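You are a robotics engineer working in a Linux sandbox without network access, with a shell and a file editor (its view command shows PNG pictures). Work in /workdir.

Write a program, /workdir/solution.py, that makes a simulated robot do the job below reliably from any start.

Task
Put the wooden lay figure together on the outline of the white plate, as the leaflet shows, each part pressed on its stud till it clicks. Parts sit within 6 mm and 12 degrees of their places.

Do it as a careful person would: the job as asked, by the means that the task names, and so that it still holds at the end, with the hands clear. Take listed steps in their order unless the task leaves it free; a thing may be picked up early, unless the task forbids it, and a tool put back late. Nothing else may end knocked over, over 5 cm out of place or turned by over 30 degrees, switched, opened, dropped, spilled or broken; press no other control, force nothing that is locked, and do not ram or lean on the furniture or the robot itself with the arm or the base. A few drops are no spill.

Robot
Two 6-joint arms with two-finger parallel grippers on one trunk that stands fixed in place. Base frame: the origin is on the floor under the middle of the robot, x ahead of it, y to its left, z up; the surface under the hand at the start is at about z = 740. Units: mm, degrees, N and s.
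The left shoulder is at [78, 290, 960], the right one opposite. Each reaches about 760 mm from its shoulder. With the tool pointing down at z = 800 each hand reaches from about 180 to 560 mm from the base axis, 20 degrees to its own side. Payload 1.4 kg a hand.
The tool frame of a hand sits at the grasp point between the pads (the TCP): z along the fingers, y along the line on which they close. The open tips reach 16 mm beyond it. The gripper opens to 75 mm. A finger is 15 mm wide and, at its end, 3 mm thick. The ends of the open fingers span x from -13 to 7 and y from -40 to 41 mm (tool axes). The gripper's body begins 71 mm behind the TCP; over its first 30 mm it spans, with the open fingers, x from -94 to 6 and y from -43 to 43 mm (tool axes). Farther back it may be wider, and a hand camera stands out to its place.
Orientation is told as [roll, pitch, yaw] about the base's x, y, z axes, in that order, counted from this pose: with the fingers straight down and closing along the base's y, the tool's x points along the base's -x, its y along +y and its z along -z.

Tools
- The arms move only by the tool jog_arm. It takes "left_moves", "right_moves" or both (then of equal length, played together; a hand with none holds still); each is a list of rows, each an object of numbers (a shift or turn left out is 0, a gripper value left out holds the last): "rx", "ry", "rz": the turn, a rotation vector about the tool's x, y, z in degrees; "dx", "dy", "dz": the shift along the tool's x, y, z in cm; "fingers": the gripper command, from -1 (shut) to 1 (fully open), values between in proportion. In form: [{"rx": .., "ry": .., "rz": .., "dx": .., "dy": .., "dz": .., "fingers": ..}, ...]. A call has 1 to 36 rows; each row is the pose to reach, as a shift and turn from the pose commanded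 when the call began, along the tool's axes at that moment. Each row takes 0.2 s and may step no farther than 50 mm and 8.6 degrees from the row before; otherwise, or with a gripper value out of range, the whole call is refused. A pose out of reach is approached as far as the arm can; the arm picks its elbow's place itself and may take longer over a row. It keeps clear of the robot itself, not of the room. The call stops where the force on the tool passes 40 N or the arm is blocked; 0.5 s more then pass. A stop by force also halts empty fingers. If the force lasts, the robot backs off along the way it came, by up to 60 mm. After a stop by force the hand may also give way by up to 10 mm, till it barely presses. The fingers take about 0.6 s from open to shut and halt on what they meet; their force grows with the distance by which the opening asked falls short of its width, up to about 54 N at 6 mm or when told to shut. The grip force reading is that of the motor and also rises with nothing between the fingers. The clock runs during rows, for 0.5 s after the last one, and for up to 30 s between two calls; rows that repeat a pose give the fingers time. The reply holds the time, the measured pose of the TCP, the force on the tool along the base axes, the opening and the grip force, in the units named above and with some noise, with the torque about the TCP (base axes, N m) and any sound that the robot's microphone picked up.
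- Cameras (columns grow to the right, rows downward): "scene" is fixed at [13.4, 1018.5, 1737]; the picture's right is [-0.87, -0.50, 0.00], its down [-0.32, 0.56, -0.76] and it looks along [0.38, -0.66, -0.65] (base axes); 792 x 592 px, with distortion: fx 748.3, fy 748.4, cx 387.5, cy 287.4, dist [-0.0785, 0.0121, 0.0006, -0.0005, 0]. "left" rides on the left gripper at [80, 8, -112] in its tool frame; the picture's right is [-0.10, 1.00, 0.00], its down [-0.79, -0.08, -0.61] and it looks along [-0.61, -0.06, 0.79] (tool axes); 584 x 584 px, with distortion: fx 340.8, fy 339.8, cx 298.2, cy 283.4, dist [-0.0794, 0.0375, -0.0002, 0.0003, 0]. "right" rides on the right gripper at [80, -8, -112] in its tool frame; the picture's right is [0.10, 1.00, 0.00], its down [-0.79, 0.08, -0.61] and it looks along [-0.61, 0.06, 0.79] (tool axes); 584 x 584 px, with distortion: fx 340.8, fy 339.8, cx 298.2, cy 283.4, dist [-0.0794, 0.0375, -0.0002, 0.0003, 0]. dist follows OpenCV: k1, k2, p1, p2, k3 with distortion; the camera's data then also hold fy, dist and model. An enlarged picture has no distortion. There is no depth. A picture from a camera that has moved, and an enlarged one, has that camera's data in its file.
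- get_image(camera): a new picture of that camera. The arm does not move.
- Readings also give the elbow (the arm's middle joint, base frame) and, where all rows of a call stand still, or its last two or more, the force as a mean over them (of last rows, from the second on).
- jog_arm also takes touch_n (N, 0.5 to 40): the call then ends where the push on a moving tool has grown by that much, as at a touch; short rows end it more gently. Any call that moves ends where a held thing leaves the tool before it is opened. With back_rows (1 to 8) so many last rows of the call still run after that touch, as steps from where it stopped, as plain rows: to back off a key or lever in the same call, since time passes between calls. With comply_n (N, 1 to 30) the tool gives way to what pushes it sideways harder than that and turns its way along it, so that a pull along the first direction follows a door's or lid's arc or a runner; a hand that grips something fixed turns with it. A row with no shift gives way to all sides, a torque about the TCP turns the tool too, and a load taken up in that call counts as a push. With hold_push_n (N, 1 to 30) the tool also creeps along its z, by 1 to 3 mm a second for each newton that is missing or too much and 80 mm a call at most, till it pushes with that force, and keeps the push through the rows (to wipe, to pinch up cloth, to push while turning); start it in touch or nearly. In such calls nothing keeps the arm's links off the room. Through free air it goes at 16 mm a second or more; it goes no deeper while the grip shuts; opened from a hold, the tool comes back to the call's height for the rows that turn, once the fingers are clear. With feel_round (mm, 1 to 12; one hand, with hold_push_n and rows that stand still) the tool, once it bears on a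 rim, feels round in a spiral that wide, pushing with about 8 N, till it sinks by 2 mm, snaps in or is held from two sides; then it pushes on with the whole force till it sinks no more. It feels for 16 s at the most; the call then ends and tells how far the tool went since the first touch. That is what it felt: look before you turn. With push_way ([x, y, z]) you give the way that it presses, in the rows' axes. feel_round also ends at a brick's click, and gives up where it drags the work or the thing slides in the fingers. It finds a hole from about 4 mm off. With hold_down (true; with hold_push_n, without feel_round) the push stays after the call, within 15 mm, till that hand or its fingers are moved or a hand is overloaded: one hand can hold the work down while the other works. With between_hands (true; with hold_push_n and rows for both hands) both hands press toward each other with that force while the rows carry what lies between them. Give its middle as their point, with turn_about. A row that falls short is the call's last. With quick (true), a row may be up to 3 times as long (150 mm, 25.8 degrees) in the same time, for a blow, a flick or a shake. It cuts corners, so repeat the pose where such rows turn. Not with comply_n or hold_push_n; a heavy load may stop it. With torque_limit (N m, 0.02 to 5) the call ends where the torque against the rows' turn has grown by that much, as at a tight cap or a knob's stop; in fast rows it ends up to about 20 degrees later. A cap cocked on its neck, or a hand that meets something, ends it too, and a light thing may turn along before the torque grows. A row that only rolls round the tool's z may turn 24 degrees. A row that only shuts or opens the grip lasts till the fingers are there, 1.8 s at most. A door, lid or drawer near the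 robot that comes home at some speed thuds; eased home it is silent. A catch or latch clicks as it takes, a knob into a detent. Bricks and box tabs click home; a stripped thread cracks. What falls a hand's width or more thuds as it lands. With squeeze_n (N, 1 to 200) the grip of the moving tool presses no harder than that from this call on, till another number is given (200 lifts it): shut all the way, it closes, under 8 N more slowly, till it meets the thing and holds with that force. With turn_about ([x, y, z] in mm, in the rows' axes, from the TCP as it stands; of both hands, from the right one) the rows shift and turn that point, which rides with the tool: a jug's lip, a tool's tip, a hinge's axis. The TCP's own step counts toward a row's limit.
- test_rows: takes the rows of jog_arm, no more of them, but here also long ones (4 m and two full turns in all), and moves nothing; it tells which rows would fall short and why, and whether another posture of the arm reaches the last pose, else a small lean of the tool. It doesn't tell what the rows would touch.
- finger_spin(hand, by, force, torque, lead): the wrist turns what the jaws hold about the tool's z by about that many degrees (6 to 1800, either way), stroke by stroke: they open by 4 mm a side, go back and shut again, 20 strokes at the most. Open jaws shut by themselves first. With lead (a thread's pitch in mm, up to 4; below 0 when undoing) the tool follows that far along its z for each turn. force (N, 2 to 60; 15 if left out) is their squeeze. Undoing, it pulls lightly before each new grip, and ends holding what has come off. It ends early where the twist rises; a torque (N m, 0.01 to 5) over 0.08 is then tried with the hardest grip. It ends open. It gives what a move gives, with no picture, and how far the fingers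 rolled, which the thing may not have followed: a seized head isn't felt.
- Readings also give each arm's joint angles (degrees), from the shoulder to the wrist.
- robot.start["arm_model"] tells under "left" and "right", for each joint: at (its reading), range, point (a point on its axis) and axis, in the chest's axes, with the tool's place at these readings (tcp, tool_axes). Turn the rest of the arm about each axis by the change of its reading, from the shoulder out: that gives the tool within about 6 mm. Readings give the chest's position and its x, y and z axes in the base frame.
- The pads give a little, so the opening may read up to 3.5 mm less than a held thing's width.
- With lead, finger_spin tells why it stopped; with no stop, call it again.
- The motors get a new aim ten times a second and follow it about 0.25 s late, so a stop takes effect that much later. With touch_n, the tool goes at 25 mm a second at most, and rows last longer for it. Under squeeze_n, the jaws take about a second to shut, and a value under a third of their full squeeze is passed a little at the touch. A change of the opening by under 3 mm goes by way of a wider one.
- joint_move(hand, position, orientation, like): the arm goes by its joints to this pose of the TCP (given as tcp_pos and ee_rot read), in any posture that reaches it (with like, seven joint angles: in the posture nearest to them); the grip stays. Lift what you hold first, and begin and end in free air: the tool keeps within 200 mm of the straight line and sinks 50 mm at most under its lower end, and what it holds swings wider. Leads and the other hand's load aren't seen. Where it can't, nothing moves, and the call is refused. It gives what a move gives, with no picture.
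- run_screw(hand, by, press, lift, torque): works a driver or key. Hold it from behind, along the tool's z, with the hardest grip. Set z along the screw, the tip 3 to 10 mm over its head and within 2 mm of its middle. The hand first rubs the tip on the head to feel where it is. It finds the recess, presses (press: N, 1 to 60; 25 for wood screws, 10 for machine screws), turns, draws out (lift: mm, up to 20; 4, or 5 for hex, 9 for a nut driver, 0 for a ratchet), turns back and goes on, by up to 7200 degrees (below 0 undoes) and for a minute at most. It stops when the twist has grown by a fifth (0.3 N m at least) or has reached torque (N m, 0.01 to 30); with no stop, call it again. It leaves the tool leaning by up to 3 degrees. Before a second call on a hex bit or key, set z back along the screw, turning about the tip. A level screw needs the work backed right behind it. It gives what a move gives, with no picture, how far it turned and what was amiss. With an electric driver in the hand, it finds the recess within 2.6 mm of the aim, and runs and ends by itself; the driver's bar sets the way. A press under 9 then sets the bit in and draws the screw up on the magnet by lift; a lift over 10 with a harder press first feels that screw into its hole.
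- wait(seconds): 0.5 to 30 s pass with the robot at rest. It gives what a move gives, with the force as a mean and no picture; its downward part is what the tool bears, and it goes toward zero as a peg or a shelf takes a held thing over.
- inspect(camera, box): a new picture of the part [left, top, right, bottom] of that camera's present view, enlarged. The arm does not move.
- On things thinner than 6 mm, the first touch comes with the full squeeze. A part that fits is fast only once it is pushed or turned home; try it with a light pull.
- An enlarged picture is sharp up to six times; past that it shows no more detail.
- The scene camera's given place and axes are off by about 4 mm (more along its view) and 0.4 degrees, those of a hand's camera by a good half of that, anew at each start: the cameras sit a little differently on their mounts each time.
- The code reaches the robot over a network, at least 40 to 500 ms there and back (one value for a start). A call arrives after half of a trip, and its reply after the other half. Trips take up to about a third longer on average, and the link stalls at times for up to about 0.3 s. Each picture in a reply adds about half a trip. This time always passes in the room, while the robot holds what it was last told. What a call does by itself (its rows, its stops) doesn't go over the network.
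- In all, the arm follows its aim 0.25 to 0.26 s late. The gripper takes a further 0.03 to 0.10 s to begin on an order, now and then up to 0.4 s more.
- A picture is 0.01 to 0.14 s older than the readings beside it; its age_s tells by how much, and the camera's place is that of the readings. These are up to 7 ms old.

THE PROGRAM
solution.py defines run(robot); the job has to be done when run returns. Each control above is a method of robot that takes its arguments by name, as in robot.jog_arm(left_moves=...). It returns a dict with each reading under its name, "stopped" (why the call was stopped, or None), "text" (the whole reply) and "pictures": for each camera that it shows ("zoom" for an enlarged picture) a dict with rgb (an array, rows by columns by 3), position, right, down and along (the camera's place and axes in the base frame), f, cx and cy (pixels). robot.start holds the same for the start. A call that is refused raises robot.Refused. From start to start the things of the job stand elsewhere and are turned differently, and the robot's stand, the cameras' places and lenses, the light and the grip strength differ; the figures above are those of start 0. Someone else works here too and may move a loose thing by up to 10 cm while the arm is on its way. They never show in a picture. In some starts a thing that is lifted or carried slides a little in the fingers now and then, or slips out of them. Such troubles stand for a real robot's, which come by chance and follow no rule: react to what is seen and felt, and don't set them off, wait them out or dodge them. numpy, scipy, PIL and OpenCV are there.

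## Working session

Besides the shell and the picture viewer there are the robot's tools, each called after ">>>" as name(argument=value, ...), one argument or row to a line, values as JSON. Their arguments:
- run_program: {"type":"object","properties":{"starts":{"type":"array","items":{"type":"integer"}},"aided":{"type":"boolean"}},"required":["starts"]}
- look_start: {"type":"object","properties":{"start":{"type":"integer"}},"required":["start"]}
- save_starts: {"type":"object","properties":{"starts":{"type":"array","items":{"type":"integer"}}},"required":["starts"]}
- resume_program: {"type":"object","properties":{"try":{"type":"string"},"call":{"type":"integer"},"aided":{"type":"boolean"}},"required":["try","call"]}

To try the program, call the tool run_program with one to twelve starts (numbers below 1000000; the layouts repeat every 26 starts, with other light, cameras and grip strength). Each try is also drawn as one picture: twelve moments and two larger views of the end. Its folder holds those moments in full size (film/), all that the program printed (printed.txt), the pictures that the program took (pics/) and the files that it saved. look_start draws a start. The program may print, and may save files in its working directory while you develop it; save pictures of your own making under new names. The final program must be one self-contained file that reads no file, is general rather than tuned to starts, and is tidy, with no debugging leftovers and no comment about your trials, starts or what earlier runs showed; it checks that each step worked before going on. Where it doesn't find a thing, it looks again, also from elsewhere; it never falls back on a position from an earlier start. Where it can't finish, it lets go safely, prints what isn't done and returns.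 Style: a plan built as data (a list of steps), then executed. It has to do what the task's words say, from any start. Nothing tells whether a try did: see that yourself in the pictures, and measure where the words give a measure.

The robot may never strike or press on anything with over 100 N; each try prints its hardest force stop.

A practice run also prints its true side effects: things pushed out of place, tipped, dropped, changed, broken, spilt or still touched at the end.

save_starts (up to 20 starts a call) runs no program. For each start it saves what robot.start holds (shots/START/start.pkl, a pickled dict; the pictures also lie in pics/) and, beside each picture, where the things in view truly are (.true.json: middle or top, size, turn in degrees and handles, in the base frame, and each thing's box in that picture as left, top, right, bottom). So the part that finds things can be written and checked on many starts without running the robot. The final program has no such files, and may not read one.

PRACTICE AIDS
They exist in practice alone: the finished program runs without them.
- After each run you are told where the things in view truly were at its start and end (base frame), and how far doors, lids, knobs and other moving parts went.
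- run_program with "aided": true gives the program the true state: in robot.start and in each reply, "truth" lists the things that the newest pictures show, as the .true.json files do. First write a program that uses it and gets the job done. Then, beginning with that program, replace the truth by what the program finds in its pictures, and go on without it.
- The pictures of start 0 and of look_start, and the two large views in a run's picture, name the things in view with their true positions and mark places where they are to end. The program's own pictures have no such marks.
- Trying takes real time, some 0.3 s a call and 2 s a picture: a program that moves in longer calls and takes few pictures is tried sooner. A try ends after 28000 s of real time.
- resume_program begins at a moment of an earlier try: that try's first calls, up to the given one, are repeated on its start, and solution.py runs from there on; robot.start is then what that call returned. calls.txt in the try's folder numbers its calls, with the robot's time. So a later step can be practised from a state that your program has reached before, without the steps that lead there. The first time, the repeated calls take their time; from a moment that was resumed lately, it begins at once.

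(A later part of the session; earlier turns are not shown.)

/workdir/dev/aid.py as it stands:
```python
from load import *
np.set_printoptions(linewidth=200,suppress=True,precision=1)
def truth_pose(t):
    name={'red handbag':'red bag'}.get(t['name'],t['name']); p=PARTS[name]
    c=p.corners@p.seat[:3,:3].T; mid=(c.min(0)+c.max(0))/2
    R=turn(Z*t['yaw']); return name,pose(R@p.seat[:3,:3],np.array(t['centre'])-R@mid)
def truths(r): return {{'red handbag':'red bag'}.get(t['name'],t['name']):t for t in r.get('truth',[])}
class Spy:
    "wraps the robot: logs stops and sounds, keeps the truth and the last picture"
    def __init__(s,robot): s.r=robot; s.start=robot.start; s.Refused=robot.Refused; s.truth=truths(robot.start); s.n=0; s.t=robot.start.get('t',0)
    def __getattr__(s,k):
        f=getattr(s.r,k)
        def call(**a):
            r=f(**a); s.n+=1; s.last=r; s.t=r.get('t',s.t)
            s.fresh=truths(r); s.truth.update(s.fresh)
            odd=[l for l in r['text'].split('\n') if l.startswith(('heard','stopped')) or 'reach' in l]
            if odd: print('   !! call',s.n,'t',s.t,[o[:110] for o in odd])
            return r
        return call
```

```bash
cd /workdir; cat src/j_job.py; sed -i '2s/.*/import aid, traceback, functools, sys/' dev/drive.py
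```

```text
# ---------------------------------------------------------------------------------------------------- the job

WORK_DISTANCE, LONGEST_PULL = 462., 180.  # where the plate's stud is best for the arms; what still leaves it well on the board


class Job(World):
    def __init__(self, robot):
        super().__init__(robot)
        self.misses = []  # names and tool poses, in the part's frame, of grasps that came to nothing
        self.unheard = 0  # joints that stayed silent however they were pressed

    # ------------------------------------------------------------------------------------------------ planning

    def seat_of(self, name):
        """The part's place in the plate's frame: its eye on the stud as that stands, its far end on the outline."""
        part = PARTS[name]
        if part.parent not in self.placed:
            return part.seat
        eye = apply(self.placed[part.parent] @ inv(PARTS[part.parent].seat), part.seat[:3, 3])
        way = apply(part.seat, part.length * X) - eye
        return level_pose(*eye[:2], 0, np.degrees(np.arctan2(way[1], way[0])))

    def seat_costs(self, name, grasps, later=None):
        """For each arm, the cost of seating the part with each grasp; later is the plate's pose by then."""
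        plate, relief = self.plate, None
        if later is not None:
            before = list(PARTS.values())[:list(PARTS).index(name)]
            plate, relief = later, relief_of(self.bench, later, [(part, later @ part.seat) for part in before])
        relief = relief or self.relief(name)
        return [grasps.rate_seat(arm, plate @ self.seat_of(name), relief)[0] for arm in self.arms]

    def put_down_plan(self, name, first, later=None):
        """The best spot to put a part on with one of the first grasps, with a view to seating it from there."""
        part, relief = PARTS[name], self.relief(name)
        grasps = grasps_of(part)
        second = shortlist(self.arms, grasps, [grasps.cost + c for c in self.seat_costs(name, grasps, later)])
        spots = free_spots(part, self.bench, self.plate, self.things(name), later)
        plan = best_spot(spots, relief, first, second)
        if plan[1] is None:
            cost, *rest = best_spot((spots[0], spots[1] + np.abs(spots[0][:, 1, 3]) / 40), relief, first, None)
            plan = cost + 100, *rest
        return plan

    def pick_plan(self, name, later=None):
        """The arm, the grasp and the opening to take a part up with, and the cost up to which to seat it at once."""
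        part, T, relief = PARTS[name], self.loose[name], self.relief(name)
        grasps = grasps_of(part) if tilt(T) < OVERTURNED else grasps_overturned(part, T)
        rated = [grasps.rate(arm, T, relief) for arm in self.arms]
        shy = sum(5 * (np.abs(grasps.T - G)[:, :3].max(1) < [.4, .4, .4, 6]).all(1) for n, G in self.misses if n == name)
        costs = [grasps.cost + shy + cost for cost, _ in rated]
        if not np.isfinite(costs).any():
            raise Setback(f"there is no way to grasp the {name}")
        direct = np.add(costs, self.seat_costs(name, grasps) if later is None and tilt(T) < OVERTURNED else np.inf)
        if tilt(T) >= OVERTURNED:
            direct = np.array(costs)
        a, k = np.unravel_index(direct.argmin(), direct.shape)
        if direct[a, k] > REGRASP_COST + 4 and tilt(T) < OVERTURNED:
            first = shortlist(self.arms, grasps, costs)
            cost, spot, chosen = self.put_down_plan(name, first, later)
            if cost + REGRASP_COST < direct[a, k]:
                arm, i, _ = chosen
                a = self.arms.index(arm)
                k = np.argsort(costs[a])[i]
                return arm, grasps[k], rated[a][1][k], 6.
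            if not np.isfinite(direct[a, k]):
                raise Setback(f"there is nowhere to put the {name}")
        return self.arms[a], grasps[k], rated[a][1][k], np.inf

    # ------------------------------------------------------------------------------------------------ handling

    def pick(self, name, later=None):
        """Takes a part up and measures how it sits in the hand."""
        part = PARTS[name]
        for _ in range(5):
            if name not in self.loose:
                self.search(name, self.plate[:3, 3])
            arm, grasp, opening, limit = self.pick_plan(name, later)
            T = self.loose[name]
            up = T[:3, 2] if tilt(T) < OVERTURNED else Z
            self.travel(arm, shifted(T @ grasp.T, 36 * up), opening)
            seen = self.refit(arm.look_at(apply(T, part.corners), 30), name, T, 10)
            if seen is None:
                self.misses.append((name, grasp.T))
                self.search(name, apply(T, part.middle))
                continue
            self.loose[name] = seen
            if gap(seen @ grasp.T, T @ grasp.T)[0] < 7 and gap(seen, T)[1] < 8:
                break
        else:
            raise Setback(f"the {name} doesn't show clearly")
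        target = seen @ grasp.T
        arm.line(shifted(target, 21 * up), pace=10)
        arm.settle(shifted(target, 20 * up), np.clip((opening - grasp.width) / 8, .7, 1.6), FINGER_TIP * Z)
        if arm.line(target, pace=7):
            arm.settle(target, 1.2, FINGER_TIP * Z, 2)
        short = (arm.tool[:3, 3] - target[:3, 3]) @ up
        if short < 3.5:
            arm.grip(0)
        if short >= 3.5 or not max(grasp.width - 7, 1.5) < arm.width < grasp.width + 5:
            self.misses.append((name, grasp.T))
            arm.grip(opening)
            arm.line(shifted(arm.tool, 35 * up))
            raise Setback(f"the grasp on the {name} missed")
        self.load = part, inv(self.loose.pop(name)) @ arm.tool
        self.held_width = arm.width
        arm.line(shifted(arm.tool, 32 * Z), pace=12)
        self.check_load(arm)
        if not self.refit_load(arm, arm.look_at(apply(arm.tool @ inv(self.load[1]), part.corners), 30), 8):
            self.misses.append((name, grasp.T))
            arm.line(shifted(target, 2 * Z), pace=12)
            self.let_go(arm, opening, seen)
            raise Setback(f"the {name} doesn't show in the hand")
        return arm, grasp, limit

    def check_load(self, arm):
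        if arm.width < max(self.held_width - 6, 1.5):
            part, grasp = self.load
            self.load = None
            self.search(part.name, np.array([*arm.tool[:2, 3], BOARD_TOP]))
            raise Setback(f"the {part.name} slipped out of the fingers")

    def let_go(self, arm, opening, T):
        """Opens, backs off and notes that the part lies about at T."""
        self.loose[self.load[0].name], self.load = T, None
        arm.grip(opening)
        arm.line(shifted(arm.tool, 38 * Z), pace=12)

    def carry(self, arm, T, height):
        """Brings the load over the pose T and gives a view from there."""
        part = self.load[0]
        try:
            self.travel(arm, shifted(T @ self.load[1], height * Z))
        finally:
            self.check_load(arm)
        view = arm.look_at(np.vstack([apply(T, part.corners), apply(arm.tool @ inv(self.load[1]), part.corners)]), 50)
        self.refit_load(arm, view)
        return view

    def put_down(self, arm, grasp, later=None):
        part = self.load[0]
        for _ in range(3):
            held = Grasps.held(part, self.load[1], grasp.width, np.inf)
            _, spot, chosen = self.put_down_plan(part.name, [(arm, held, held.cost)], later)
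            if spot is None:
                raise Setback(f"there is nowhere to put the {part.name}")
            view = self.carry(arm, spot, 32)
            outline = apply(spot, part.corners)[:, :2]
            strays = [s for s in self.spots_in(view) if norm(outline - s[:2], axis=1).min() < 20]
            if not strays:
                break
            self.strays += strays
        target = shifted(spot @ self.load[1], held.cost[chosen[1]] * Z)
        arm.line(shifted(target, 10 * Z), shifted(target, -1.5 * Z), pace=8)
        self.check_load(arm)
        T = arm.tool @ inv(self.load[1])
        self.let_go(arm, chosen[2], level_pose(*T[:2, 3], spot[2, 3], heading(T)))
        seen = self.refit(arm.look_at(apply(spot, part.corners), 30), part.name, self.loose[part.name], 8)
        if seen is None:
            self.search(part.name, apply(spot, part.middle))
        else:
            self.loose[part.name] = seen

    def aim(self, arm, name, roll, height, margin=40, doubt=0.):
        """Looks at the held part and the figure; gives the tool's pose with the eye that high over its seat."""
        part = PARTS[name]
        seat = self.plate @ self.seat_of(name)
        view = arm.look_at(np.vstack([apply(seat, ring((0, 0), 30, 8)), apply(arm.tool @ inv(self.load[1]), part.corners)]), margin)
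        sharp = self.refit_load(arm, view)
        sharp &= self.sight_plate(arm, view, 4, doubt)
        return shifted(self.plate @ self.seat_of(name) @ seat_roll(roll) @ self.load[1], height * Z), sharp

    def insert(self, arm, name, roll, short, opening):
        """Presses the held part's eye over its stud and lets go."""
        part = PARTS[name]
        rise = STUD_TOP - EYE_BOTTOM if part.parent else PLATE_STUD_TOP
        mouth = Z * (EYE_BOTTOM if part.parent else 0)
        view = self.carry(arm, self.plate @ self.seat_of(name) @ seat_roll(roll), rise + 24)
        if not self.sight_plate(arm, view, 10, 1.5):
            self.find_plate_again(arm)
            self.carry(arm, self.plate @ self.seat_of(name) @ seat_roll(roll), rise + 24)
        if part.parent:
            self.refit_placed(view, part.parent)
        target = shifted(self.plate @ self.seat_of(name) @ seat_roll(roll) @ self.load[1], (rise + 7) * Z)
        for attempt in range(4):
            arm.line(target, pace=8)
            for _ in range(4):
                self.check_load(arm)
                target, sharp = self.aim(arm, name, roll, rise + 2)
                point = apply(inv(self.load[1]), mouth)
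                miss = apply(target, point) - apply(arm.tool, point)
                if gap(target, arm.tool)[1] > 2.2:
                    arm.line(shifted(target, 3 * Z), pace=6)
                elif sharp and norm(miss[:2]) < .6 and abs(miss[2]) < 2:
                    break
                arm.settle(target, .5, point)
            clicks = self.joints()
            arm.nudge((apply(target, point) - apply(arm.tool, point)) * [.5, .5, 1] - (rise + 2 - short) * Z)
            for _ in range(3):
                if self.joints() != clicks or short:
                    break
                arm.nudge(-1.6 * Z)
            if self.joints() > clicks:
                break
            self.aim(arm, name, roll, 0)
            miss = apply(arm.tool @ inv(self.load[1]), mouth) - apply(self.plate @ self.seat_of(name), mouth)
            if miss[2] < rise - 3.2 and norm(miss[:2]) < 2.5:
                break
            arm.nudge((12 + rise - miss[2]) * Z)
            target = shifted(self.plate @ self.seat_of(name) @ seat_roll(roll) @ self.load[1], (rise + 7) * Z)
        else:
            return False
        T = inv(self.plate) @ arm.tool @ inv(self.load[1])
        self.let_go(arm, opening, None)
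        del self.loose[name]
        self.placed[name] = level_pose(*self.seat_of(name)[:2, 3], 0, heading(T))
        return True

    def refit_placed(self, view, name):
        """Measures where a part of the figure lies, and tells whether it shows there."""
        part, T = PARTS[name], self.plate @ self.placed[name]
        options = dict(pivot=np.zeros(3), others=self.things(name))
        fit = view.fit([(part, HERE)], T, (.3, .3, 4, .5, .5, .1), (12, 8, 6, 4, 3, 2, 2), **options)
        if fit.share < .6:
            fit = max(fit, view.search([(part, HERE)], T, (2, 2, 10, 1, 1, 1), 40, .6, **options), key=lambda f: f.share)
        if fit.share < .5 or fit.seen < 50:
            return False
        T = inv(self.plate) @ fit.T
        self.placed[name] = level_pose(*T[:2, 3], 0, heading(T))
        return True

    def joints(self):
        """How many joints are fast, going by their sounds."""
        return self.sounds.count("snap") - self.sounds.count("pop") + self.unheard

    def press(self, name):
        """Presses a part of the figure down next to its eye with the shut fingertips."""
        part, relief = PARTS[name], self.relief()
        x = BODY_START + 5 if part.parent else -9
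        top = part.skin[norm(part.skin[:, :2] - [x, 0], axis=1) < 3, 2].max()
        T = self.plate @ self.placed[name]
        tips = np.array([T @ pinch((x, 0, top), yaw, lean) for yaw in range(0, 360, 15) for lean in LEANS])
        cost = 3 * (1 - tips[:, 2, 2] ** 2) + ROOM_COST[relief.room(apply(shifted(tips, 3.5 * Z), gripper_points(0.)))] / 2
        costs = [cost + reach_cost(arm.slack(tips)) + 1.5 * (arm is not self.busy) for arm in self.arms]
        a, k = np.unravel_index(np.argmin(costs), np.shape(costs))
        arm, local = self.arms[a], inv(self.plate) @ tips[k]
        self.travel(arm, shifted(tips[k], 22 * Z), 0)
        self.sight_plate(arm, arm.look_at(apply(T, ring((0, 0), 60, 0)), 20), 6, .5)
        target = self.plate @ local
        arm.line(shifted(target, 5 * Z), pace=8)
        arm.settle(shifted(target, 4 * Z), .8, FINGER_TIP * Z)
        clicks = self.joints()
        for step in (target[2, 3] - arm.tool[2, 3], -2, -2, -2, -2):
            if not arm.nudge(step * Z) or self.joints() > clicks:
                break
        arm.nudge(30 * Z)

    def fasten(self, name):
        """Presses joints, from the named part's on towards the plate and then the others, till all have clicked."""
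        chain = [name]
        while PARTS[chain[-1]].parent:
            chain.append(PARTS[chain[-1]].parent)
        for joint in chain + [n for n in reversed(self.placed) if n not in chain] + chain:
            if self.joints() >= len(self.placed):
                return
            self.press(joint)
        self.unheard += len(self.placed) - self.joints()

    def off_outline(self, name):
        part, T = PARTS[name], self.placed[name]
        return norm(apply(T, part.middle) - apply(part.seat, part.middle)), gap(T, part.seat)[1]

    # --------------------------------------------------------------------------------------------------- steps

    def look_round(self):
        self.find_plate()
        for arm in self.arms:
            self.calibrate(arm)
        self.survey()
        for name in PARTS:
            if name not in self.loose:
                self.search(name, self.plate[:3, 3])

    def work_place(self):
        frame = self.bench.frame
        return shifted(frame, -X * np.clip(frame[0, 3] - WORK_DISTANCE, 0, LONGEST_PULL))

    def in_the_way(self):
        later = self.work_place()
        return [name for name, T in self.loose.items() if min(
            self.bench.outside(apply(T, PARTS[name].corners), plate)[1].min() for plate in (blend(self.plate, later, .5), later)) < 10]

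    def clear_the_way(self):
        later = self.work_place()
        for _ in range(2 * len(PARTS)):
            if gap(later, self.plate)[0] < 15 or not self.in_the_way():
                return
            name = self.in_the_way()[0]
            arm, grasp, _ = self.pick(name, later)
            self.put_down(arm, grasp, later)

    def pull_plate(self):
        """Draws the plate towards the robot by its stud."""
        later = self.work_place()
        grasps = Grasps.at(PLATE, [((0, 0, 5), yaw, 2 * STUD_RADIUS, 0, 0) for yaw in range(0, 180, 15)])
        for _ in range(3):
            if gap(later, self.plate)[0] < 15:
                return
            relief = relief_of(self.bench, self.plate, self.things())
            costs = [grasps.cost + grasps.rate(arm, self.plate, relief)[0] + reach_cost(arm.slack(later @ grasps.T)) for arm in self.arms]
            a, k = np.unravel_index(np.argmin(costs), np.shape(costs))
            arm, grasp = self.arms[a], grasps.T[k]
            self.travel(arm, shifted(self.plate @ grasp, 35 * Z), 25)
            if not self.sight_plate(arm, arm.look_at(apply(self.plate, ring((0, 0), 70, 0)), 20), 10, 1):
                self.find_plate_again(arm)
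                continue
            arm.line(self.plate @ grasp, pace=8)
            arm.settle(self.plate @ grasp, 1, FINGER_TIP * Z)
            arm.grip(0)
            start = arm.tool
            if arm.width > 1.5:
                way = later[:3, 3] - self.plate[:3, 3]
                for share in np.linspace(0, 1, int(norm(way) / 50) + 2)[1:]:
                    if not arm.line(shifted(start, share * way), pace=10):
                        break
            self.belief.place_plate(shifted(self.plate, arm.tool[:3, 3] - start[:3, 3]), 5)
            arm.grip(25)
            arm.line(shifted(arm.tool, 45 * Z))
            self.find_plate_again(arm)
        raise Setback("the plate doesn't come closer")

    def find_plate_again(self, arm):
        for distance, reach in ((230, 20), (400, 110)):
            self.view_from_above(self.plate[:3, 3], distance, arm, 170)
            view = arm.look(np.array([.1, 0, .9, .8]) * arm.lens[2])
            if self.load:
                self.refit_load(arm, view)
            if self.sight_plate(arm, view, reach, reach / 3):
                return
        raise Setback("the plate is not where it was")

    def assemble(self, name):
        part = PARTS[name]
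        for _ in range(5):
            if name in self.placed:
                break
            arm, grasp, limit = self.pick(name)
            held = Grasps.held(part, self.load[1], grasp.width, grasp.seat_cost)
            costs, rolls, openings = held.rate_seat(arm, self.plate @ self.seat_of(name), self.relief())
            k = (costs + 2 * held.cost).argmin()
            if not (costs[k] < limit and self.insert(arm, name, rolls[k], held.cost[k], openings[k])):
                self.put_down(arm, grasp)
        if name not in self.placed:
            raise Setback(f"the {name} doesn't go on its stud")
        arm = self.busy
        view = arm.look_at(apply(self.plate @ self.placed[name], part.corners), 70)
        self.sight_plate(arm, view, 4, .5)
        self.refit_placed(view, name)
        self.fasten(name)

    def push_plate_back(self):
        """Pushes the plate's near edge with the open fingers till it lies where it did."""
        home = self.bench.frame
        near = -np.sign(home[0, 1])
        edge = [PLATE_CORNERS[:, 0].mean(), PLATE_CORNERS[1 + (near > 0), 1] + 3 * near, -5.5]
        pushes = np.array([pinch(edge, -90 * near, lean) for lean in (30, 35, 40, 45)])
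        costs = [reach_cost(arm.slack(self.plate @ pushes)) + reach_cost(arm.slack(home @ pushes)) + [3, 2, 1, 0] for arm in self.arms]
        a, k = np.unravel_index(np.argmin(costs), np.shape(costs))
        arm, push = self.arms[a], pushes[k]
        for _ in range(3):
            if gap(home, self.plate)[0] < 15:
                return
            before = shifted(push, 14 * near * Y)
            self.travel(arm, shifted(self.plate @ before, 40 * Z), FULL_OPENING)
            self.sight_plate(arm, arm.look(), 8, 1)
            arm.line(self.plate @ before, pace=10)
            arm.settle(self.plate @ before, 1)
            start = self.plate
            for share in np.linspace(0, 1, int(gap(start, home)[0] / 35) + 2):
                if not arm.line(blend(start, home, share) @ push, pace=6):
                    break
            self.belief.place_plate(arm.tool @ inv(push), 5)
            arm.line(arm.tool @ inv(push) @ before, shifted(arm.tool @ inv(push) @ before, 50 * Z))
            self.find_plate_again(arm)
        raise Setback("the plate doesn't go back")

    def withdraw(self):
        if self.busy:
            self.park(self.busy)


OVERTURNED = 42.

PLAN = ([("look_round",), ("clear_the_way",), ("pull_plate",)] + [("assemble", row[0]) for row in LEAFLET]
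        + [("push_plate_back",), ("withdraw",)])
```

View /workdir/start0/pics/000_scene.png

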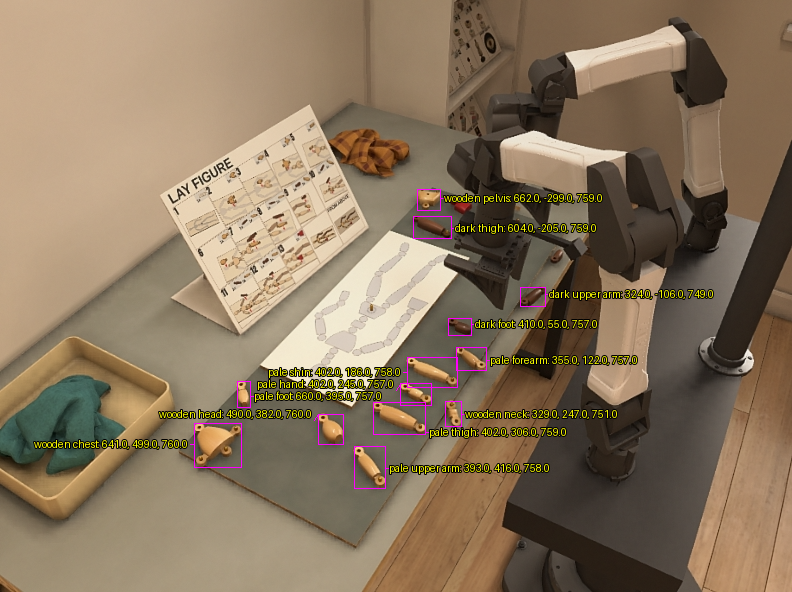

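>>> run_program(
  starts=[8,11],
  aided=true,
)

```text
start 8: the program ran to its end; ended at 606 s after 362 calls; force stops 0; side effects: none; picture: runs/018_start8/film.png
truly, at the start (base frame, mm): wooden pelvis middle [517.0, -426.0, 759.0], turned 16.0 degrees; wooden waist middle [433.0, -337.0, 758.0], turned -16.0 degrees; wooden chest middle [562.0, 310.0, 760.0], turned -179.0 degrees; wooden neck middle [496.0, 441.0, 757.0], turned 67.0 degrees; wooden head middle [345.0, 313.0, 760.0], turned 34.0 degrees; pale thigh middle [419.0, 421.0, 759.0], turned 141.0 degrees; pale shin middle [352.0, 86.0, 758.0], turned -177.0 degrees; pale foot middle [297.0, 398.0, 757.0], turned -169.0 degrees; pale upper arm middle [577.0, 412.0, 758.0], turned -159.0 degrees; pale forearm middle [345.0, 25.0, 757.0], turned 38.0 degrees; pale hand middle [352.0, 145.0, 757.0], turned -180.0 degrees; dark thigh middle [365.0, -220.0, 759.0], turned 74.0 degrees; dark shin middle [263.0, -341.0, 749.0], turned -87.0 degrees; dark foot middle [360.0, -45.0, 757.0], turned 164.0 degrees; dark upper arm middle [352.0, -105.0, 758.0], turned 141.0 degrees; dark forearm middle [628.0, -323.0, 757.0], turned 82.0 degrees
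truly, at the end (base frame, mm): wooden pelvis middle [464.0, 4.0, 768.0], turned -88.0 degrees; wooden waist middle [464.0, 50.0, 768.0], turned -89.0 degrees; wooden chest middle [463.0, 100.0, 769.0], turned -87.0 degrees; wooden neck middle [496.0, 441.0, 757.0], turned 67.0 degrees; wooden head middle [345.0, 313.0, 760.0], turned 34.0 degrees; pale thigh middle [419.0, 421.0, 759.0], turned 141.0 degrees; pale shin middle [324.0, -520.0, 749.0], turned 71.0 degrees; pale foot middle [297.0, 398.0, 757.0], turned -169.0 degrees; pale upper arm middle [577.0, 412.0, 758.0], turned -159.0 degrees; pale forearm middle [375.0, 508.0, 748.0], turned 18.0 degrees; pale hand middle [312.0, 233.0, 757.0], turned 90.0 degrees; dark thigh middle [393.0, -562.0, 750.0], turned -153.0 degrees; dark shin middle [263.0, -341.0, 749.0], turned -87.0 degrees; dark foot middle [526.0, -310.0, 757.0], turned -151.0 degrees; dark upper arm middle [326.0, -142.0, 758.0], turned -129.0 degrees; dark forearm middle [628.0, -323.0, 757.0], turned 82.0 degrees
step | 5 | placed | 3 | joints | 3 | snaps | 4 | pops | 3 | real 836

start 11: the program ran to its end; ended at 235 s after 158 calls; force stops 0; side effects: figure pale shin is still touched; picture: runs/018_start11/film.png
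truly, at the start (base frame, mm): wooden pelvis middle [532.0, -395.0, 759.0], turned -107.0 degrees; wooden waist middle [525.0, -292.0, 758.0], turned -25.0 degrees; wooden chest middle [657.0, 375.0, 760.0], turned 85.0 degrees; wooden neck middle [494.0, 262.0, 757.0], turned -79.0 degrees; wooden head middle [406.0, 426.0, 760.0], turned -83.0 degrees; pale thigh middle [366.0, 298.0, 759.0], turned -35.0 degrees; pale shin middle [406.0, 201.0, 758.0], turned 28.0 degrees; pale foot middle [540.0, 285.0, 757.0], turned -98.0 degrees; pale upper arm middle [568.0, 526.0, 749.0], turned -12.0 degrees; pale forearm middle [362.0, 24.0, 757.0], turned 140.0 degrees; pale hand middle [402.0, 145.0, 757.0], turned -180.0 degrees; dark thigh middle [402.0, -166.0, 759.0], turned 162.0 degrees; dark shin middle [441.0, -450.0, 758.0], turned 79.0 degrees; dark foot middle [410.0, -45.0, 757.0], turned 164.0 degrees; dark upper arm middle [402.0, -105.0, 758.0], turned 141.0 degrees; dark forearm middle [358.0, -309.0, 757.0], turned -175.0 degrees
truly, at the end (base frame, mm): wooden pelvis middle [532.0, -395.0, 759.0], turned -107.0 degrees; wooden waist middle [525.0, -292.0, 758.0], turned -25.0 degrees; wooden chest middle [657.0, 375.0, 760.0], turned 85.0 degrees; wooden neck middle [494.0, 262.0, 757.0], turned -79.0 degrees; wooden head middle [406.0, 426.0, 760.0], turned -83.0 degrees; pale thigh middle [366.0, 298.0, 759.0], turned -35.0 degrees; pale shin middle [567.0, -164.0, 793.0], turned 22.0 degrees; pale foot middle [540.0, 285.0, 757.0], turned -98.0 degrees; pale upper arm middle [568.0, 526.0, 749.0], turned -12.0 degrees; pale forearm middle [540.0, 383.0, 757.0], turned 108.0 degrees; pale hand middle [523.0, 489.0, 748.0], turned -68.0 degrees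; dark thigh middle [372.0, -559.0, 750.0], turned -131.0 degrees; dark shin middle [441.0, -450.0, 758.0], turned 79.0 degrees; dark upper arm middle [387.0, 552.0, 749.0], turned 96.0 degrees; dark forearm middle [358.0, -309.0, 757.0], turned -175.0 degrees; dark hand middle [325.0, -400.0, 750.0], turned -42.0 degrees
step | 1 | placed | 0 | joints | 0 | snaps | 0 | pops | 0 | real 354 | 150 the pale shin slipped out of the fingers | 158 there is nowhere to put the pale shin | .py", line 80, in drive
    try: getattr(job,step)(*args); break
         ~~~~~~~~~~~~~~~~~^^^^^^^
  File "/workdir/src/j_job.py", line 301, in clear_the_way
    self.put_down(arm, grasp, later)
    ~~~~~~~~~~~~~^^^^^^^^^^^^^^^^^^^
  File "/workdir/src/j_job.py", line 147, in put_down
    raise Setback(f"there is nowhere to put the {part.name}")
load.Setback: there is nowhere to put the pale shin
```

```bash
cd /workdir; cut -c1-210 runs/018_start8/log.txt
```

```text
[0    0] STEP 0 look_round []
[6   13]    fingers True 0.85/157 [ 0.3 -1.1 -0. ]
[7   15]    sight l True 0.99/2970 [ -4.6   2.1  -1.5 -10.3  -1.1  -1.2]
[9   19]    sight l True 0.99/2184 [-0.  -0.2  0.2 -1.4 -0.9  0.5]
[12   28]    fingers True 0.84/157 [ 2.6 -3.5 -2.5]
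[13   29]    sight r True 0.99/3018 [-0.9 -0.7 -1.5  6.6 -1.8  0.3]
[15   34]    sight r True 0.99/2154 [-0.2 -0.  -0.3  0.5  1.5  0.2]
[18   42]    sight l True 0.96/3388 [ 0.2  0.3 -0.1 -1.8 -0.3 -3.5]
[21   48]    sight l True 0.94/3218 [ 0.4 -0.2  0.1  2.2 -2.2 -1.6]
[24   54]    sight l True 0.97/1816 [ 0.  -0.1  0.1 -0.1 -0.3  0.4]
[28   62]    sight r True 0.97/3356 [ 0.3  0.1  0.1  1.5 -0.3  1.8]
[31   69]    sight r True 0.92/3348 [ 0.4  0.3 -0.1  1.4  2.7  0. ]
[34   74]    sight r True 0.97/1890 [ 0.   0.1  0.  -0.3 -0.6  0.1]
[37   80]    study [ 408. -462.  755.] [('dark hand', 0.84, 0.89, 0), ('dark foot', 0.56, 0.72, 2)]
[38   82]    study [ 522. -430.  755.] [('wooden pelvis', 0.73, 0.85, 0)]
[40   86]    study [ 351. -410.  755.] [('red bag', 0.81, 0.9, 0)]
[41   88]    study [ 436. -343.  755.] [('wooden waist', 0.79, 0.88, 0), ('wooden head', 0.44, 0.64, 1)]
[43   91]    study [ 259. -343.  755.] [('dark shin', 0.8, 0.85, 0), ('dark thigh', 0.56, 0.67, 1)]
[45   96]    study [ 630. -328.  755.] [('dark forearm', 0.83, 0.89, 0), ('dark foot', 0.76, 0.77, 0)]
[47  100]    study [ 365. -227.  755.] [('dark thigh', 0.78, 0.87, 0), ('dark shin', 0.46, 0.6, 1)]
[48  102]    study [ 353. -110.  755.] [('dark upper arm', 0.85, 0.9, 0), ('dark forearm', 0.37, 0.58, 1)]
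[49  104]    study [369. -51. 755.] [('dark foot', 0.9, 0.93, 0), ('dark hand', 0.63, 0.76, 0)]
[50  106]    study [345.  19. 755.] [('pale forearm', 0.86, 0.91, 0), ('pale hand', 0.41, 0.67, 0)]
[51  107]    study [354.  81. 755.] [('pale shin', 0.8, 0.88, 0), ('pale thigh', 0.52, 0.7, 0)]
[54  114]    study [353. 141. 755.] [('pale hand', 0.9, 0.93, 0), ('pale foot', 0.63, 0.71, 0)]
[56  117]    study [566. 308. 755.] [('wooden chest', 0.74, 0.84, 0)]
[58  121]    study [342. 309. 755.] [('wooden head', 0.92, 0.94, 0)]
[59  123]    study [445. 390. 755.] [('pale thigh', 0.79, 0.78, 0), ('wooden head', 0.44, 0.55, 0)]
[60  125]    study [297. 396. 755.] [('pale foot', 0.95, 0.93, 0), ('wooden neck', 0.49, 0.7, 2)]
[62  129]    study [577. 410. 755.] [('pale upper arm', 0.85, 0.9, 0), ('pale shin', 0.32, 0.6, 1)]
[64  132]    study [493. 437. 755.] [('wooden neck', 0.84, 0.88, 0), ('pale foot', 0.49, 0.67, 5)]
[64  132] STEP 1 clear_the_way []
[64  133]    spot cost 2.6 [ 461. -606.  740.]
[64  133]  plan dark thigh right at [ 367. -265.  749.] tilt 0 tip [27.4 -0.   3. ] lean -0 w 23.8 open 39.8 cost 0.4 slack 28 staged
[67  141]    refit dark thigh 0.72/423 [-1.2  1.4  0.1 -1.5 -0.2 -1.1]
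[71  150]    grip 0.0 -> 22.2 [-1.  -0.3  1.5]
[73  154]    load True 0.76/360 [-0.7 -1.2  0.8  0.7 -1.4  1.5]
[73  155]    spot cost 4.2 [ 422. -536.  740.]
[75  165]    load True 0.83/365 [ 0.1  0.1  0.  -0.1 -0.1 -0.2]
[77  170]    grip 32.8 -> 33.0 [-0.1  0.   0.4]
[79  173]    refit dark thigh 0.62/409 [ 0.3 -1.6 -0.1  1.1  1.3  0.9]
[79  174]    spot cost 2.1 [ 324. -115.  749.]
[79  174]  plan dark upper arm right at [ 382. -109.  749.] tilt 1 tip [27.7 -0.   3. ] lean -0 w 18.9 open 34.9 cost 0.0 slack 51 staged
[82  180]    refit dark upper arm 0.79/380 [ 0.3  0.1  0.1 -0.9  0.2  0.1]
[86  187]    grip 0.0 -> 16.7 [ 0.  -0.2  0.4]
[88  191]    load True 0.77/294 [ 2.1  0.  -0.4 -0.2  0.5  0.7]
[88  192]    spot cost 2.5 [ 324. -115.  749.]
[90  201]    load True 0.71/294 [-0.1 -0.1  0.2  0.  -0.2 -0.2]
[92  206]    grip 27.9 -> 27.5 [-0.2 -0.6  0.2]
[94  209]    refit dark upper arm 0.76/377 [ 0.5 -0.2  0.2 -1.   0.9  1. ]
[94  211]    spot cost 2.1 [ 511. -329.  749.]
[94  211]  plan dark foot right at [376. -50. 749.] tilt 0 tip [26.6 -0.   3. ] lean -0 w 17.9 open 33.9 cost 0.1 slack 47 staged
[97  219]    refit dark foot 0.71/251 [-0.   0.1  0.1 -0.6  0.1  0.9]
[100  224]    grip 0.0 -> 16.7 [-1.5 -0.5  0. ]
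[102  229]    load True 0.69/166 [ 0.  -0.1 -0.   0.7 -0.8  0.1]
[102  229]    spot cost 2.4 [ 539. -302.  749.]
[104  236]    load True 0.72/169 [ 0.2 -0.2 -0.1  0.1  0.1  0. ]
[106  244]    grip 26.9 -> 26.6 [-2.5  0.4  0.2]
[108  248]    refit dark foot 0.64/251 [ 0.1 -0.5 -0.1 -0.6  1.1  2.4]
[108  249]    spot cost 2.2 [381. 537. 740.]
[108  249]  plan pale forearm left at [324.   3. 749.] tilt 0 tip [20.6  0.   3. ] lean -0 w 16.9 open 32.9 cost 0.2 slack 34 staged
[111  259]    refit pale forearm 0.78/340 [-0.5 -0.1  0.4 -1.1  1.4  0.8]
[115  265]    grip 0.0 -> 15.3 [-1.1  1.7  1.1]
[117  269]    load True 0.71/238 [ 1.1  0.7  0.2 -0.3 -1.5  1.4]
[117  270]    spot cost 3.9 [347. 495. 740.]
[119  279]    load True 0.78/238 [-0.3  0.2 -0.  -0.  -0.  -0.1]
[121  285]    grip 21.9 -> 22.6 [-1.  -0.1  1. ]
[123  288]    refit pale forearm 0.80/340 [-0.2 -0.2  0.2  0.1  0.6  1.7]
[123  289]    spot cost 2.4 [ 308. -586.  740.]
[123  289]  plan pale shin right at [392.  82. 749.] tilt 1 tip [25.8 -0.   3.9] lean 10 w 20.0 open 36.0 cost 0.3 slack 32 staged
[126  299]    refit pale shin 0.88/409 [-1.   0.5 -0.1 -0.1 -0.6  1.2]
[131  305]    grip 0.0 -> 17.8 [0.9 1.7 1.2]
[133  309]    load True 0.87/350 [-1.9  0.2 -0.3  2.2  0.3  0.9]
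[133  310]    spot cost 2.5 [ 309. -562.  740.]
[135  321]    load True 0.84/349 [-0.3  0.7  0.2 -0.4 -0.1 -0.2]
[137  326]    grip 29.0 -> 28.9 [-0.2  0.7  1. ]
[139  329]    refit pale shin 0.87/404 [ 0.1 -0.   0.1  0.5 -0.5  1.8]
[139  330]    spot cost 1.7 [499. 529. 740.]
[139  330]  plan pale hand left at [371. 142. 750.] tilt 1 tip [23.1 -0.   3. ] lean -0 w 16.0 open 32.0 cost 0.0 slack 59 staged
[142  340]    refit pale hand 0.78/343 [ 0.3  0.4  0.2 -1.8  1.   0.4]
[147  347]    grip 0.0 -> 14.5 [-1.   0.6  1.3]
[149  351]    load True 0.78/235 [-0.4  0.1  0.5  0.6  0.4  0.3]
[149  352]    spot cost 2.1 [305. 211. 749.]
[151  361]    load True 0.84/236 [ 0.2 -0.1  0.1  0.1 -0.   0.1]
[153  367]    grip 25.0 -> 24.6 [ 0.  -0.2  0.8]
[155  370]    refit pale hand 0.81/343 [ 0.3  0.   0.1  1.4 -0.2  1.6]
[155  370] STEP 2 pull_plate []
[157  376]    sight l True 0.98/1822 [-0.   0.1  0.1 -0.4 -0.  -0.9]
[163  385]    grip 0.0 -> 5.7 [ 1.6 -2.   0.1]
[166  394]    grip 25.0 -> 24.6 [ 2.  -1.1  0.7]
[169  400]    sight l True 1.00/2715 [ 0.  -0.  -2.4 -1.5 -0.7 -0.5]
[169  400] STEP 3 assemble ['wooden pelvis']
[169  401]    spot cost 1.0 [458. -80. 758.]
[169  401]  plan wooden pelvis right at [ 520. -429.  750.] tilt 0 tip [3.9 0.  3.5] lean -0 w 54.0 open 70.0 cost 0.0 slack 16 staged
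[172  409]    refit wooden pelvis 0.78/565 [-0.1  0.5 -0.1  0.3 -1.1  0.9]
[176  418]    grip 0.0 -> 53.0 [ 0.1 -0.4  3.3]
[178  422]    load True 0.71/452 [-0.2 -0.8  0.4  1.1  0.1 -0.4]
[178  423]    spot cost 1.4 [443. -64. 758.]
[180  432]    load True 0.71/453 [ 0.2  0.2  0.   0.2  0.  -0.1]
[182  438]    grip 63.0 -> 62.6 [ 0.5 -0.3  0.8]
[184  442]    refit wooden pelvis 0.78/554 [ 0.4  0.2 -0.3  0.2  0.6  1.4]
[184  442]  plan wooden pelvis right at [443. -64. 759.] tilt 0 tip [ 6.5 -0.   4.4] lean 10 w 54.0 open 70.0 cost 0.1 slack 37 direct
[186  449]    refit wooden pelvis 0.62/607 [ 0.  -0.   0.2 -1.   2.  -0.3]
[191  458]    grip 0.0 -> 52.8 [0.1 0.3 2.3]
[193  463]    load True 0.55/531 [ 0.  -0.4  0.   0.4  0.5 -0.2]
[193  463]  insert wooden pelvis right (np.int64(0), np.float64(0.0), np.float64(63.0)) slack 26
[195  469]    load True 0.58/534 [-0.1 -0.1  0.   0.   0.  -0.1]
[195  469]    sight r True 0.97/1380 [-0.2 -0.1 -0.   2.7 -0.1 -0.4]
[197  474]    load True 0.55/530 [-0.1  0.   0.1 -0.1 -0.1 -0. ]
[197  474]    sight r True 0.96/576 [-0.1 -0.1 -0.1  1.   0.3 -0.7]
[198  476]      nudge [ 0.9  1.2 -4. ] eye [-0.   0.5 -0.   0.1 -1.2 20.5] F [-2.2 -1.8 -0.3]
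[199  477]      nudge [-0.1  0.8 -1. ] eye [-0.   0.5 -0.  -0.3 -0.9 19.1] F [1.2 0.3 0.4]
[200  479]      nudge [ 0.2  0.6 -0.1] eye [-0.   0.5 -0.  -0.4 -0.9 19. ] F [0.5 1.1 0.6]
[201  480]      nudge [ 0.2  0.6 -0. ] eye [ 0.2  0.2  0.   1.3  0.9 20. ] F [ 1.1  1.3 -0.5]
[202  482]    load True 0.54/530 [ 0.1  0.  -0.1  0.   0.   0.1]
[202  482]    sight r True 0.96/530 [-0.  -0.  -0.   0.1 -0.1 -0. ]
[203  485]      nudge [-0.3 -0.7 -0.5] eye [-0.   0.3 -0.   0.4  0.1 18.6] F [ 0.4 -1.1 -0.6]
[204  487]    load True 0.55/534 [ 0. -0. -0.  0.  0.  0.]
[204  487]    sight r True 0.95/519 [ 0.   0.   0.  -0.3 -0.1 -0. ]
[205  489]      nudge [  0.2  -0.2 -18.5] eye [ 0.   0.2 -0.   1.1  0.5  1.7] F [1.2 0.7 0.1]
[206  491]      nudge [-0.  -0.  -1.6] eye [ 0.   0.3 -0.1  1.  -0.1  1.1] F [-1.4 -0.8  2.1]
   !! call 207 t 364.0 ['heard: snap']
[207  494]      nudge [-0.  -0.  -1.6] eye [-0.1  0.3 -0.1  0.9 -0.  -0.1] F [-3.6 -1.   4.5]
[208  496]    grip 63.0 -> 62.5 [ 0.1 -0.8 -0.1]
[209  497]  inserted True joints 1 of 1
[210  499]    sight r True 0.81/1537 [-0.1 -0.   0.2 -1.2 -1.1 -0.6]
[210  499]    placed wooden pelvis True 0.67/592 [ 0.  -0.2 -0. ] off [0.2 0.1]
[210  499] STEP 4 assemble ['wooden waist']
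[210  501]    spot cost 1.6 [339.  50. 749.]
[210  501]  plan wooden waist right at [ 450. -347.  751.] tilt 0 tip [20.1 -0.   3. ] lean -0 w 26.0 open 42.0 cost 0.0 slack 47 staged
[212  507]    refit wooden waist 0.73/356 [ 0.1  0.4  0.1  0.7  1.3 -0.6]
[217  515]    grip 0.0 -> 24.5 [ 0.1 -0.6  0.1]
[219  519]    load True 0.66/287 [ 0.1  0.3 -0.6 -0.5 -1.   0.7]
[219  520]    spot cost 2.0 [420.  52. 758.]
[221  529]    load True 0.61/282 [-0.7  1.   0.2 -0.6 -0.2 -0.5]
[223  534]    grip 35.0 -> 34.6 [-2.  -1.7  0.1]
[225  538]    refit wooden waist 0.69/356 [-0.1  0.2 -0.1 -0.3  0.4  1.9]
[225  538]  plan wooden waist left at [421.  52. 760.] tilt 0 tip [20.1 -0.   3. ] lean -0 w 26.0 open 42.0 cost 0.0 slack 42 direct
[228  547]    refit wooden waist 0.73/354 [ 0.3  0.1  0.3 -2.4  2.5 -0.8]
[233  555]    grip 0.0 -> 24.6 [ 0.4 -0.4 -0.3]
[235  559]    load True 0.59/301 [-0.2  0.9 -0.2  0.  -0.9 -0.2]
[235  559]  insert wooden waist left (np.int64(0), np.float64(0.0), np.float64(35.0)) slack 31
[237  565]    load True 0.68/301 [-0.5 -0.8  0.1  0.3 -0.1  0.2]
[237  565]    sight l True 0.89/642 [-0.1 -0.  -0.1  2.6  0.7  0.2]
[237  565]    placed wooden pelvis True 0.65/90 [ 1.  -0.6 -0.3] off [0.9 0.8]
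[239  570]    load True 0.63/299 [ 0.3  0.3 -0.1  0.1  0.1  0.2]
[239  570]    sight l True 0.67/191 [-0.  -0.  -0.2  1.5 -0.8 -0.1]
[240  572]      nudge [ 1.2  0.8 -3.7] eye [-0.2  0.   0.  -0.8 -0.8 10.9] F [-1.2 -0.5  0.2]
[241  574]      nudge [ 0.5  0.5 -1.1] eye [-0.1  0.   0.  -0.4  0.2 10. ] F [-0.3 -0.7 -0.1]
[242  576]    load True 0.71/301 [-0.  0.  0. -0. -0.  0.]
[242  576]    sight l True 0.71/171 [ 0.  -0.  -0.   0.2  0.1  0.1]
   !! call 243 t 427.5 ['heard: snap']
[243  579]      nudge [ -0.2  -0.1 -10.2] eye [-0.2  0.1 -0.2 -0.5 -0.7  0.3] F [-3.1  3.1  3.6]
[244  582]    grip 35.0 -> 34.4 [ 0.5 -2.4  1.6]
[245  584]  inserted True joints 2 of 2
[246  585]    sight l True 0.65/1048 [-0.   0.  -0.1  0.3  0.1 -0.8]
[246  585]    placed wooden waist True 0.60/344 [0.  0.8 0.7] off [0.4 1.4]
[246  585] STEP 5 assemble ['wooden chest']
[246  586]    spot cost 9.1 [446. 140. 758.]
[246  586]  plan wooden chest left at [529. 308. 750.] tilt 0 tip [ 1.9  0.  11.9] lean 30 w 16.0 open 32.0 cost 3.0 slack 67 staged
[248  595]    refit wooden chest 0.04/595 None
[248  595]  SEARCH wooden chest [561. 308. 762.]
[250  598]    sight l True 0.99/506 [-0.1 -0.   0.   0.1 -1.2 -0.5]
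[253  604]    study [503. 333. 755.] [('wooden chest', 0.75, 0.85, 0)]
[253  604]    spot cost 9.8 [504. 200. 758.]
[253  604]  plan wooden chest left at [463. 331. 751.] tilt 0 tip [-2.1  0.   9.4] lean -0 w 16.0 open 32.0 cost 2.0 slack 46 staged
[255  609]    refit wooden chest 0.80/451 [ 0.2  0.1  0.2 -2.9  0.3 -1.3]
[260  616]    grip 0.0 -> 15.1 [-0.6  1.3  0. ]
[262  620]    load True 0.72/180 [-0.1  0.1  1.   1.   0.2 -0.4]
[262  621]    spot cost 6.8 [559. 328. 749.]
[264  631]    load True 0.67/180 [-0.1  0.  -0.1 -0.2  0.   0.4]
[266  636]    grip 25.0 -> 24.6 [-2.6  0.1 -0.1]
[268  639]    refit wooden chest 0.79/331 [ 0.  -0.1 -0.1  1.3  0.3  1.2]
[268  639]  plan wooden chest left at [559. 328. 750.] tilt 0 tip [-0.7  0.  11.1] lean 20 w 16.0 open 25.0 cost 2.4 slack 28 direct
[270  647]    refit wooden chest 0.72/671 [ 0.3  0.   0.3  1.   0.7 -0.5]
[274  653]    grip 0.0 -> 14.6 [2.  0.7 2.5]
[276  658]    load True 0.63/629 [ 0.2 -0.5 -1.6  0.7  0.5 -0.6]
[276  658]  insert wooden chest left (np.int64(4), np.float64(0.0), np.float64(25.0)) slack 50
[278  671]    load True 0.62/629 [-0.2 -0.  -0.  -0.  -0.  -0.2]
[278  671]    sight l True 0.94/1305 [-0.1  0.1  0.2 -0.7  1.4 -0.3]
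[278  671]    placed wooden waist False 0.00/0 [0. 0. 0.] off [0.4 1.4]
[280  676]    load True 0.58/629 [-0.2  0.2  0.2 -0.1 -0.2 -0. ]
[280  676]    sight l True 0.89/1256 [-0.   0.   0.1 -0.2 -0.   0.6]
[281  678]      nudge [-1.6  0.4 -5.9] eye [-0.5  3.9  0.2 -0.3 -0.8 10.7] F [-0.1  0.4  0.2]
[282  679]      nudge [-0.2  0.5 -0.9] eye [-0.5  3.9  0.2 -0.2 -0.7  9.4] F [ 0.1 -0.1  0.4]
[283  681]      nudge [-0.2  0.4 -0.1] eye [-0.4  4.1  0.2 -2.2  0.3  7.7] F [ 0.2 -0.5 -0.2]
[284  682]      nudge [ 1.1 -0.2  1. ] eye [-0.4  4.1  0.2 -2.1  0.3  7.9] F [-0.8  0.  -1. ]
[285  684]    load True 0.61/630 [ 0.4  0.  -0.2  0.1  0.2  0.2]
[285  684]    sight l True 0.87/1202 [-0.1  0.  -0.   0.  -0.3 -0.6]
[286  686]      nudge [ 0.7 -0.6  1.2] eye [-0.6  4.2 -0.  -0.4 -0.5  9.7] F [-0.4 -0.2  0.1]
[287  688]    load True 0.61/624 [ 0.1 -0.1 -0.1  0.   0.1 -0.1]
[287  688]    sight l True 0.87/1232 [-0.   0.  -0.1  0.3 -0.3  0.2]
[288  690]      nudge [-0.6  0.1 -0.1] eye [-0.5  4.5 -0.1 -1.3 -0.6  9.4] F [ 1.9 -0.4  0.4]
[289  692]      nudge [ 0.5  0.4 -0.1] eye [-0.5  4.5 -0.2 -0.9 -0.2  9.3] F [-0.9 -0.7 -0.6]
[290  694]    load True 0.61/623 [-0. -0.  0.  0. -0.  0.]
[290  694]    sight l True 0.87/1229 [ 0.  -0.  -0.1  0.5 -0.2  0. ]
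[291  696]      nudge [-0.2 -0.1 -9.1] eye [-0.6  4.3 -0.2 -2.1 -0.9  2.4] F [ 0.2 -0.7  4. ]
[292  698]      nudge [-0.  -0.  -1.6] eye [-0.5  4.3 -0.2 -2.  -0.7  1.9] F [-1.8  1.3  3.2]
[293  700]      nudge [-0.  -0.  -1.6] eye [-0.6  4.3 -0.2 -1.6 -0.5  0.4] F [-0.9  0.3  5.9]
   !! call 294 t 511.4 ['heard: snap, pop']
[294  703]      nudge [-0.  -0.  -1.6] eye [-0.5  4.5 -0.1 -1.4 -0.8 -0.4] F [-1.6  2.1  7.4]
[295  705]    load True 0.59/618 [-0.9 -2.6  0.1  0.5 -0.2  0. ]
[295  705]    sight l True 0.86/1140 [ 0.1 -0.1 -0.   0.1  0.2  1.7]
   !! call 296 t 513.9 ['heard: pop']
[296  709]    grip 25.0 -> 24.7 [ 0.3 -0.5  0.9]
[297  710]  inserted True joints 1 of 3
[298  712]    sight l True 0.75/2358 [-0.1  0.1 -0.  -0.1 -0.9 -0.8]
[298  712]    placed wooden chest True 0.69/674 [0.2 0.4 0.2] off [0.7 0.8]
[300  717]    sight l True 0.67/1382 [ 0.   0.   0.1 -1.3  0.  -0.2]
[308  733]  pressed wooden chest left joints 1 of 3
[310  736]    sight l True 0.79/1160 [ 0.   0.1 -0.2  0.2 -1.2  0.1]
   !! call 316 t 540.7 ['heard: snap']
[317  745]  pressed wooden waist left joints 2 of 3
[319  750]    sight l True 0.57/1402 [-0.1  0.1 -0.2 -0.9 -1.6 -1.1]
[328  768]  pressed wooden pelvis left joints 2 of 3
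[330  773]    sight l True 0.65/1348 [-0.   0.   0.1  1.  -0.  -0.8]
[340  790]  pressed wooden chest left joints 2 of 3
[342  794]    sight l True 0.79/1133 [ 0.   0.  -0.1  0.1 -0.1  0.2]
   !! call 348 t 585.7 ['heard: pop']
[349  809]  pressed wooden waist left joints 1 of 3
[351  815]    sight l True 0.58/1408 [-0.1  0.1 -0.1 -1.  -0.9 -1. ]
[362  836]  pressed wooden pelvis left joints 1 of 3
```

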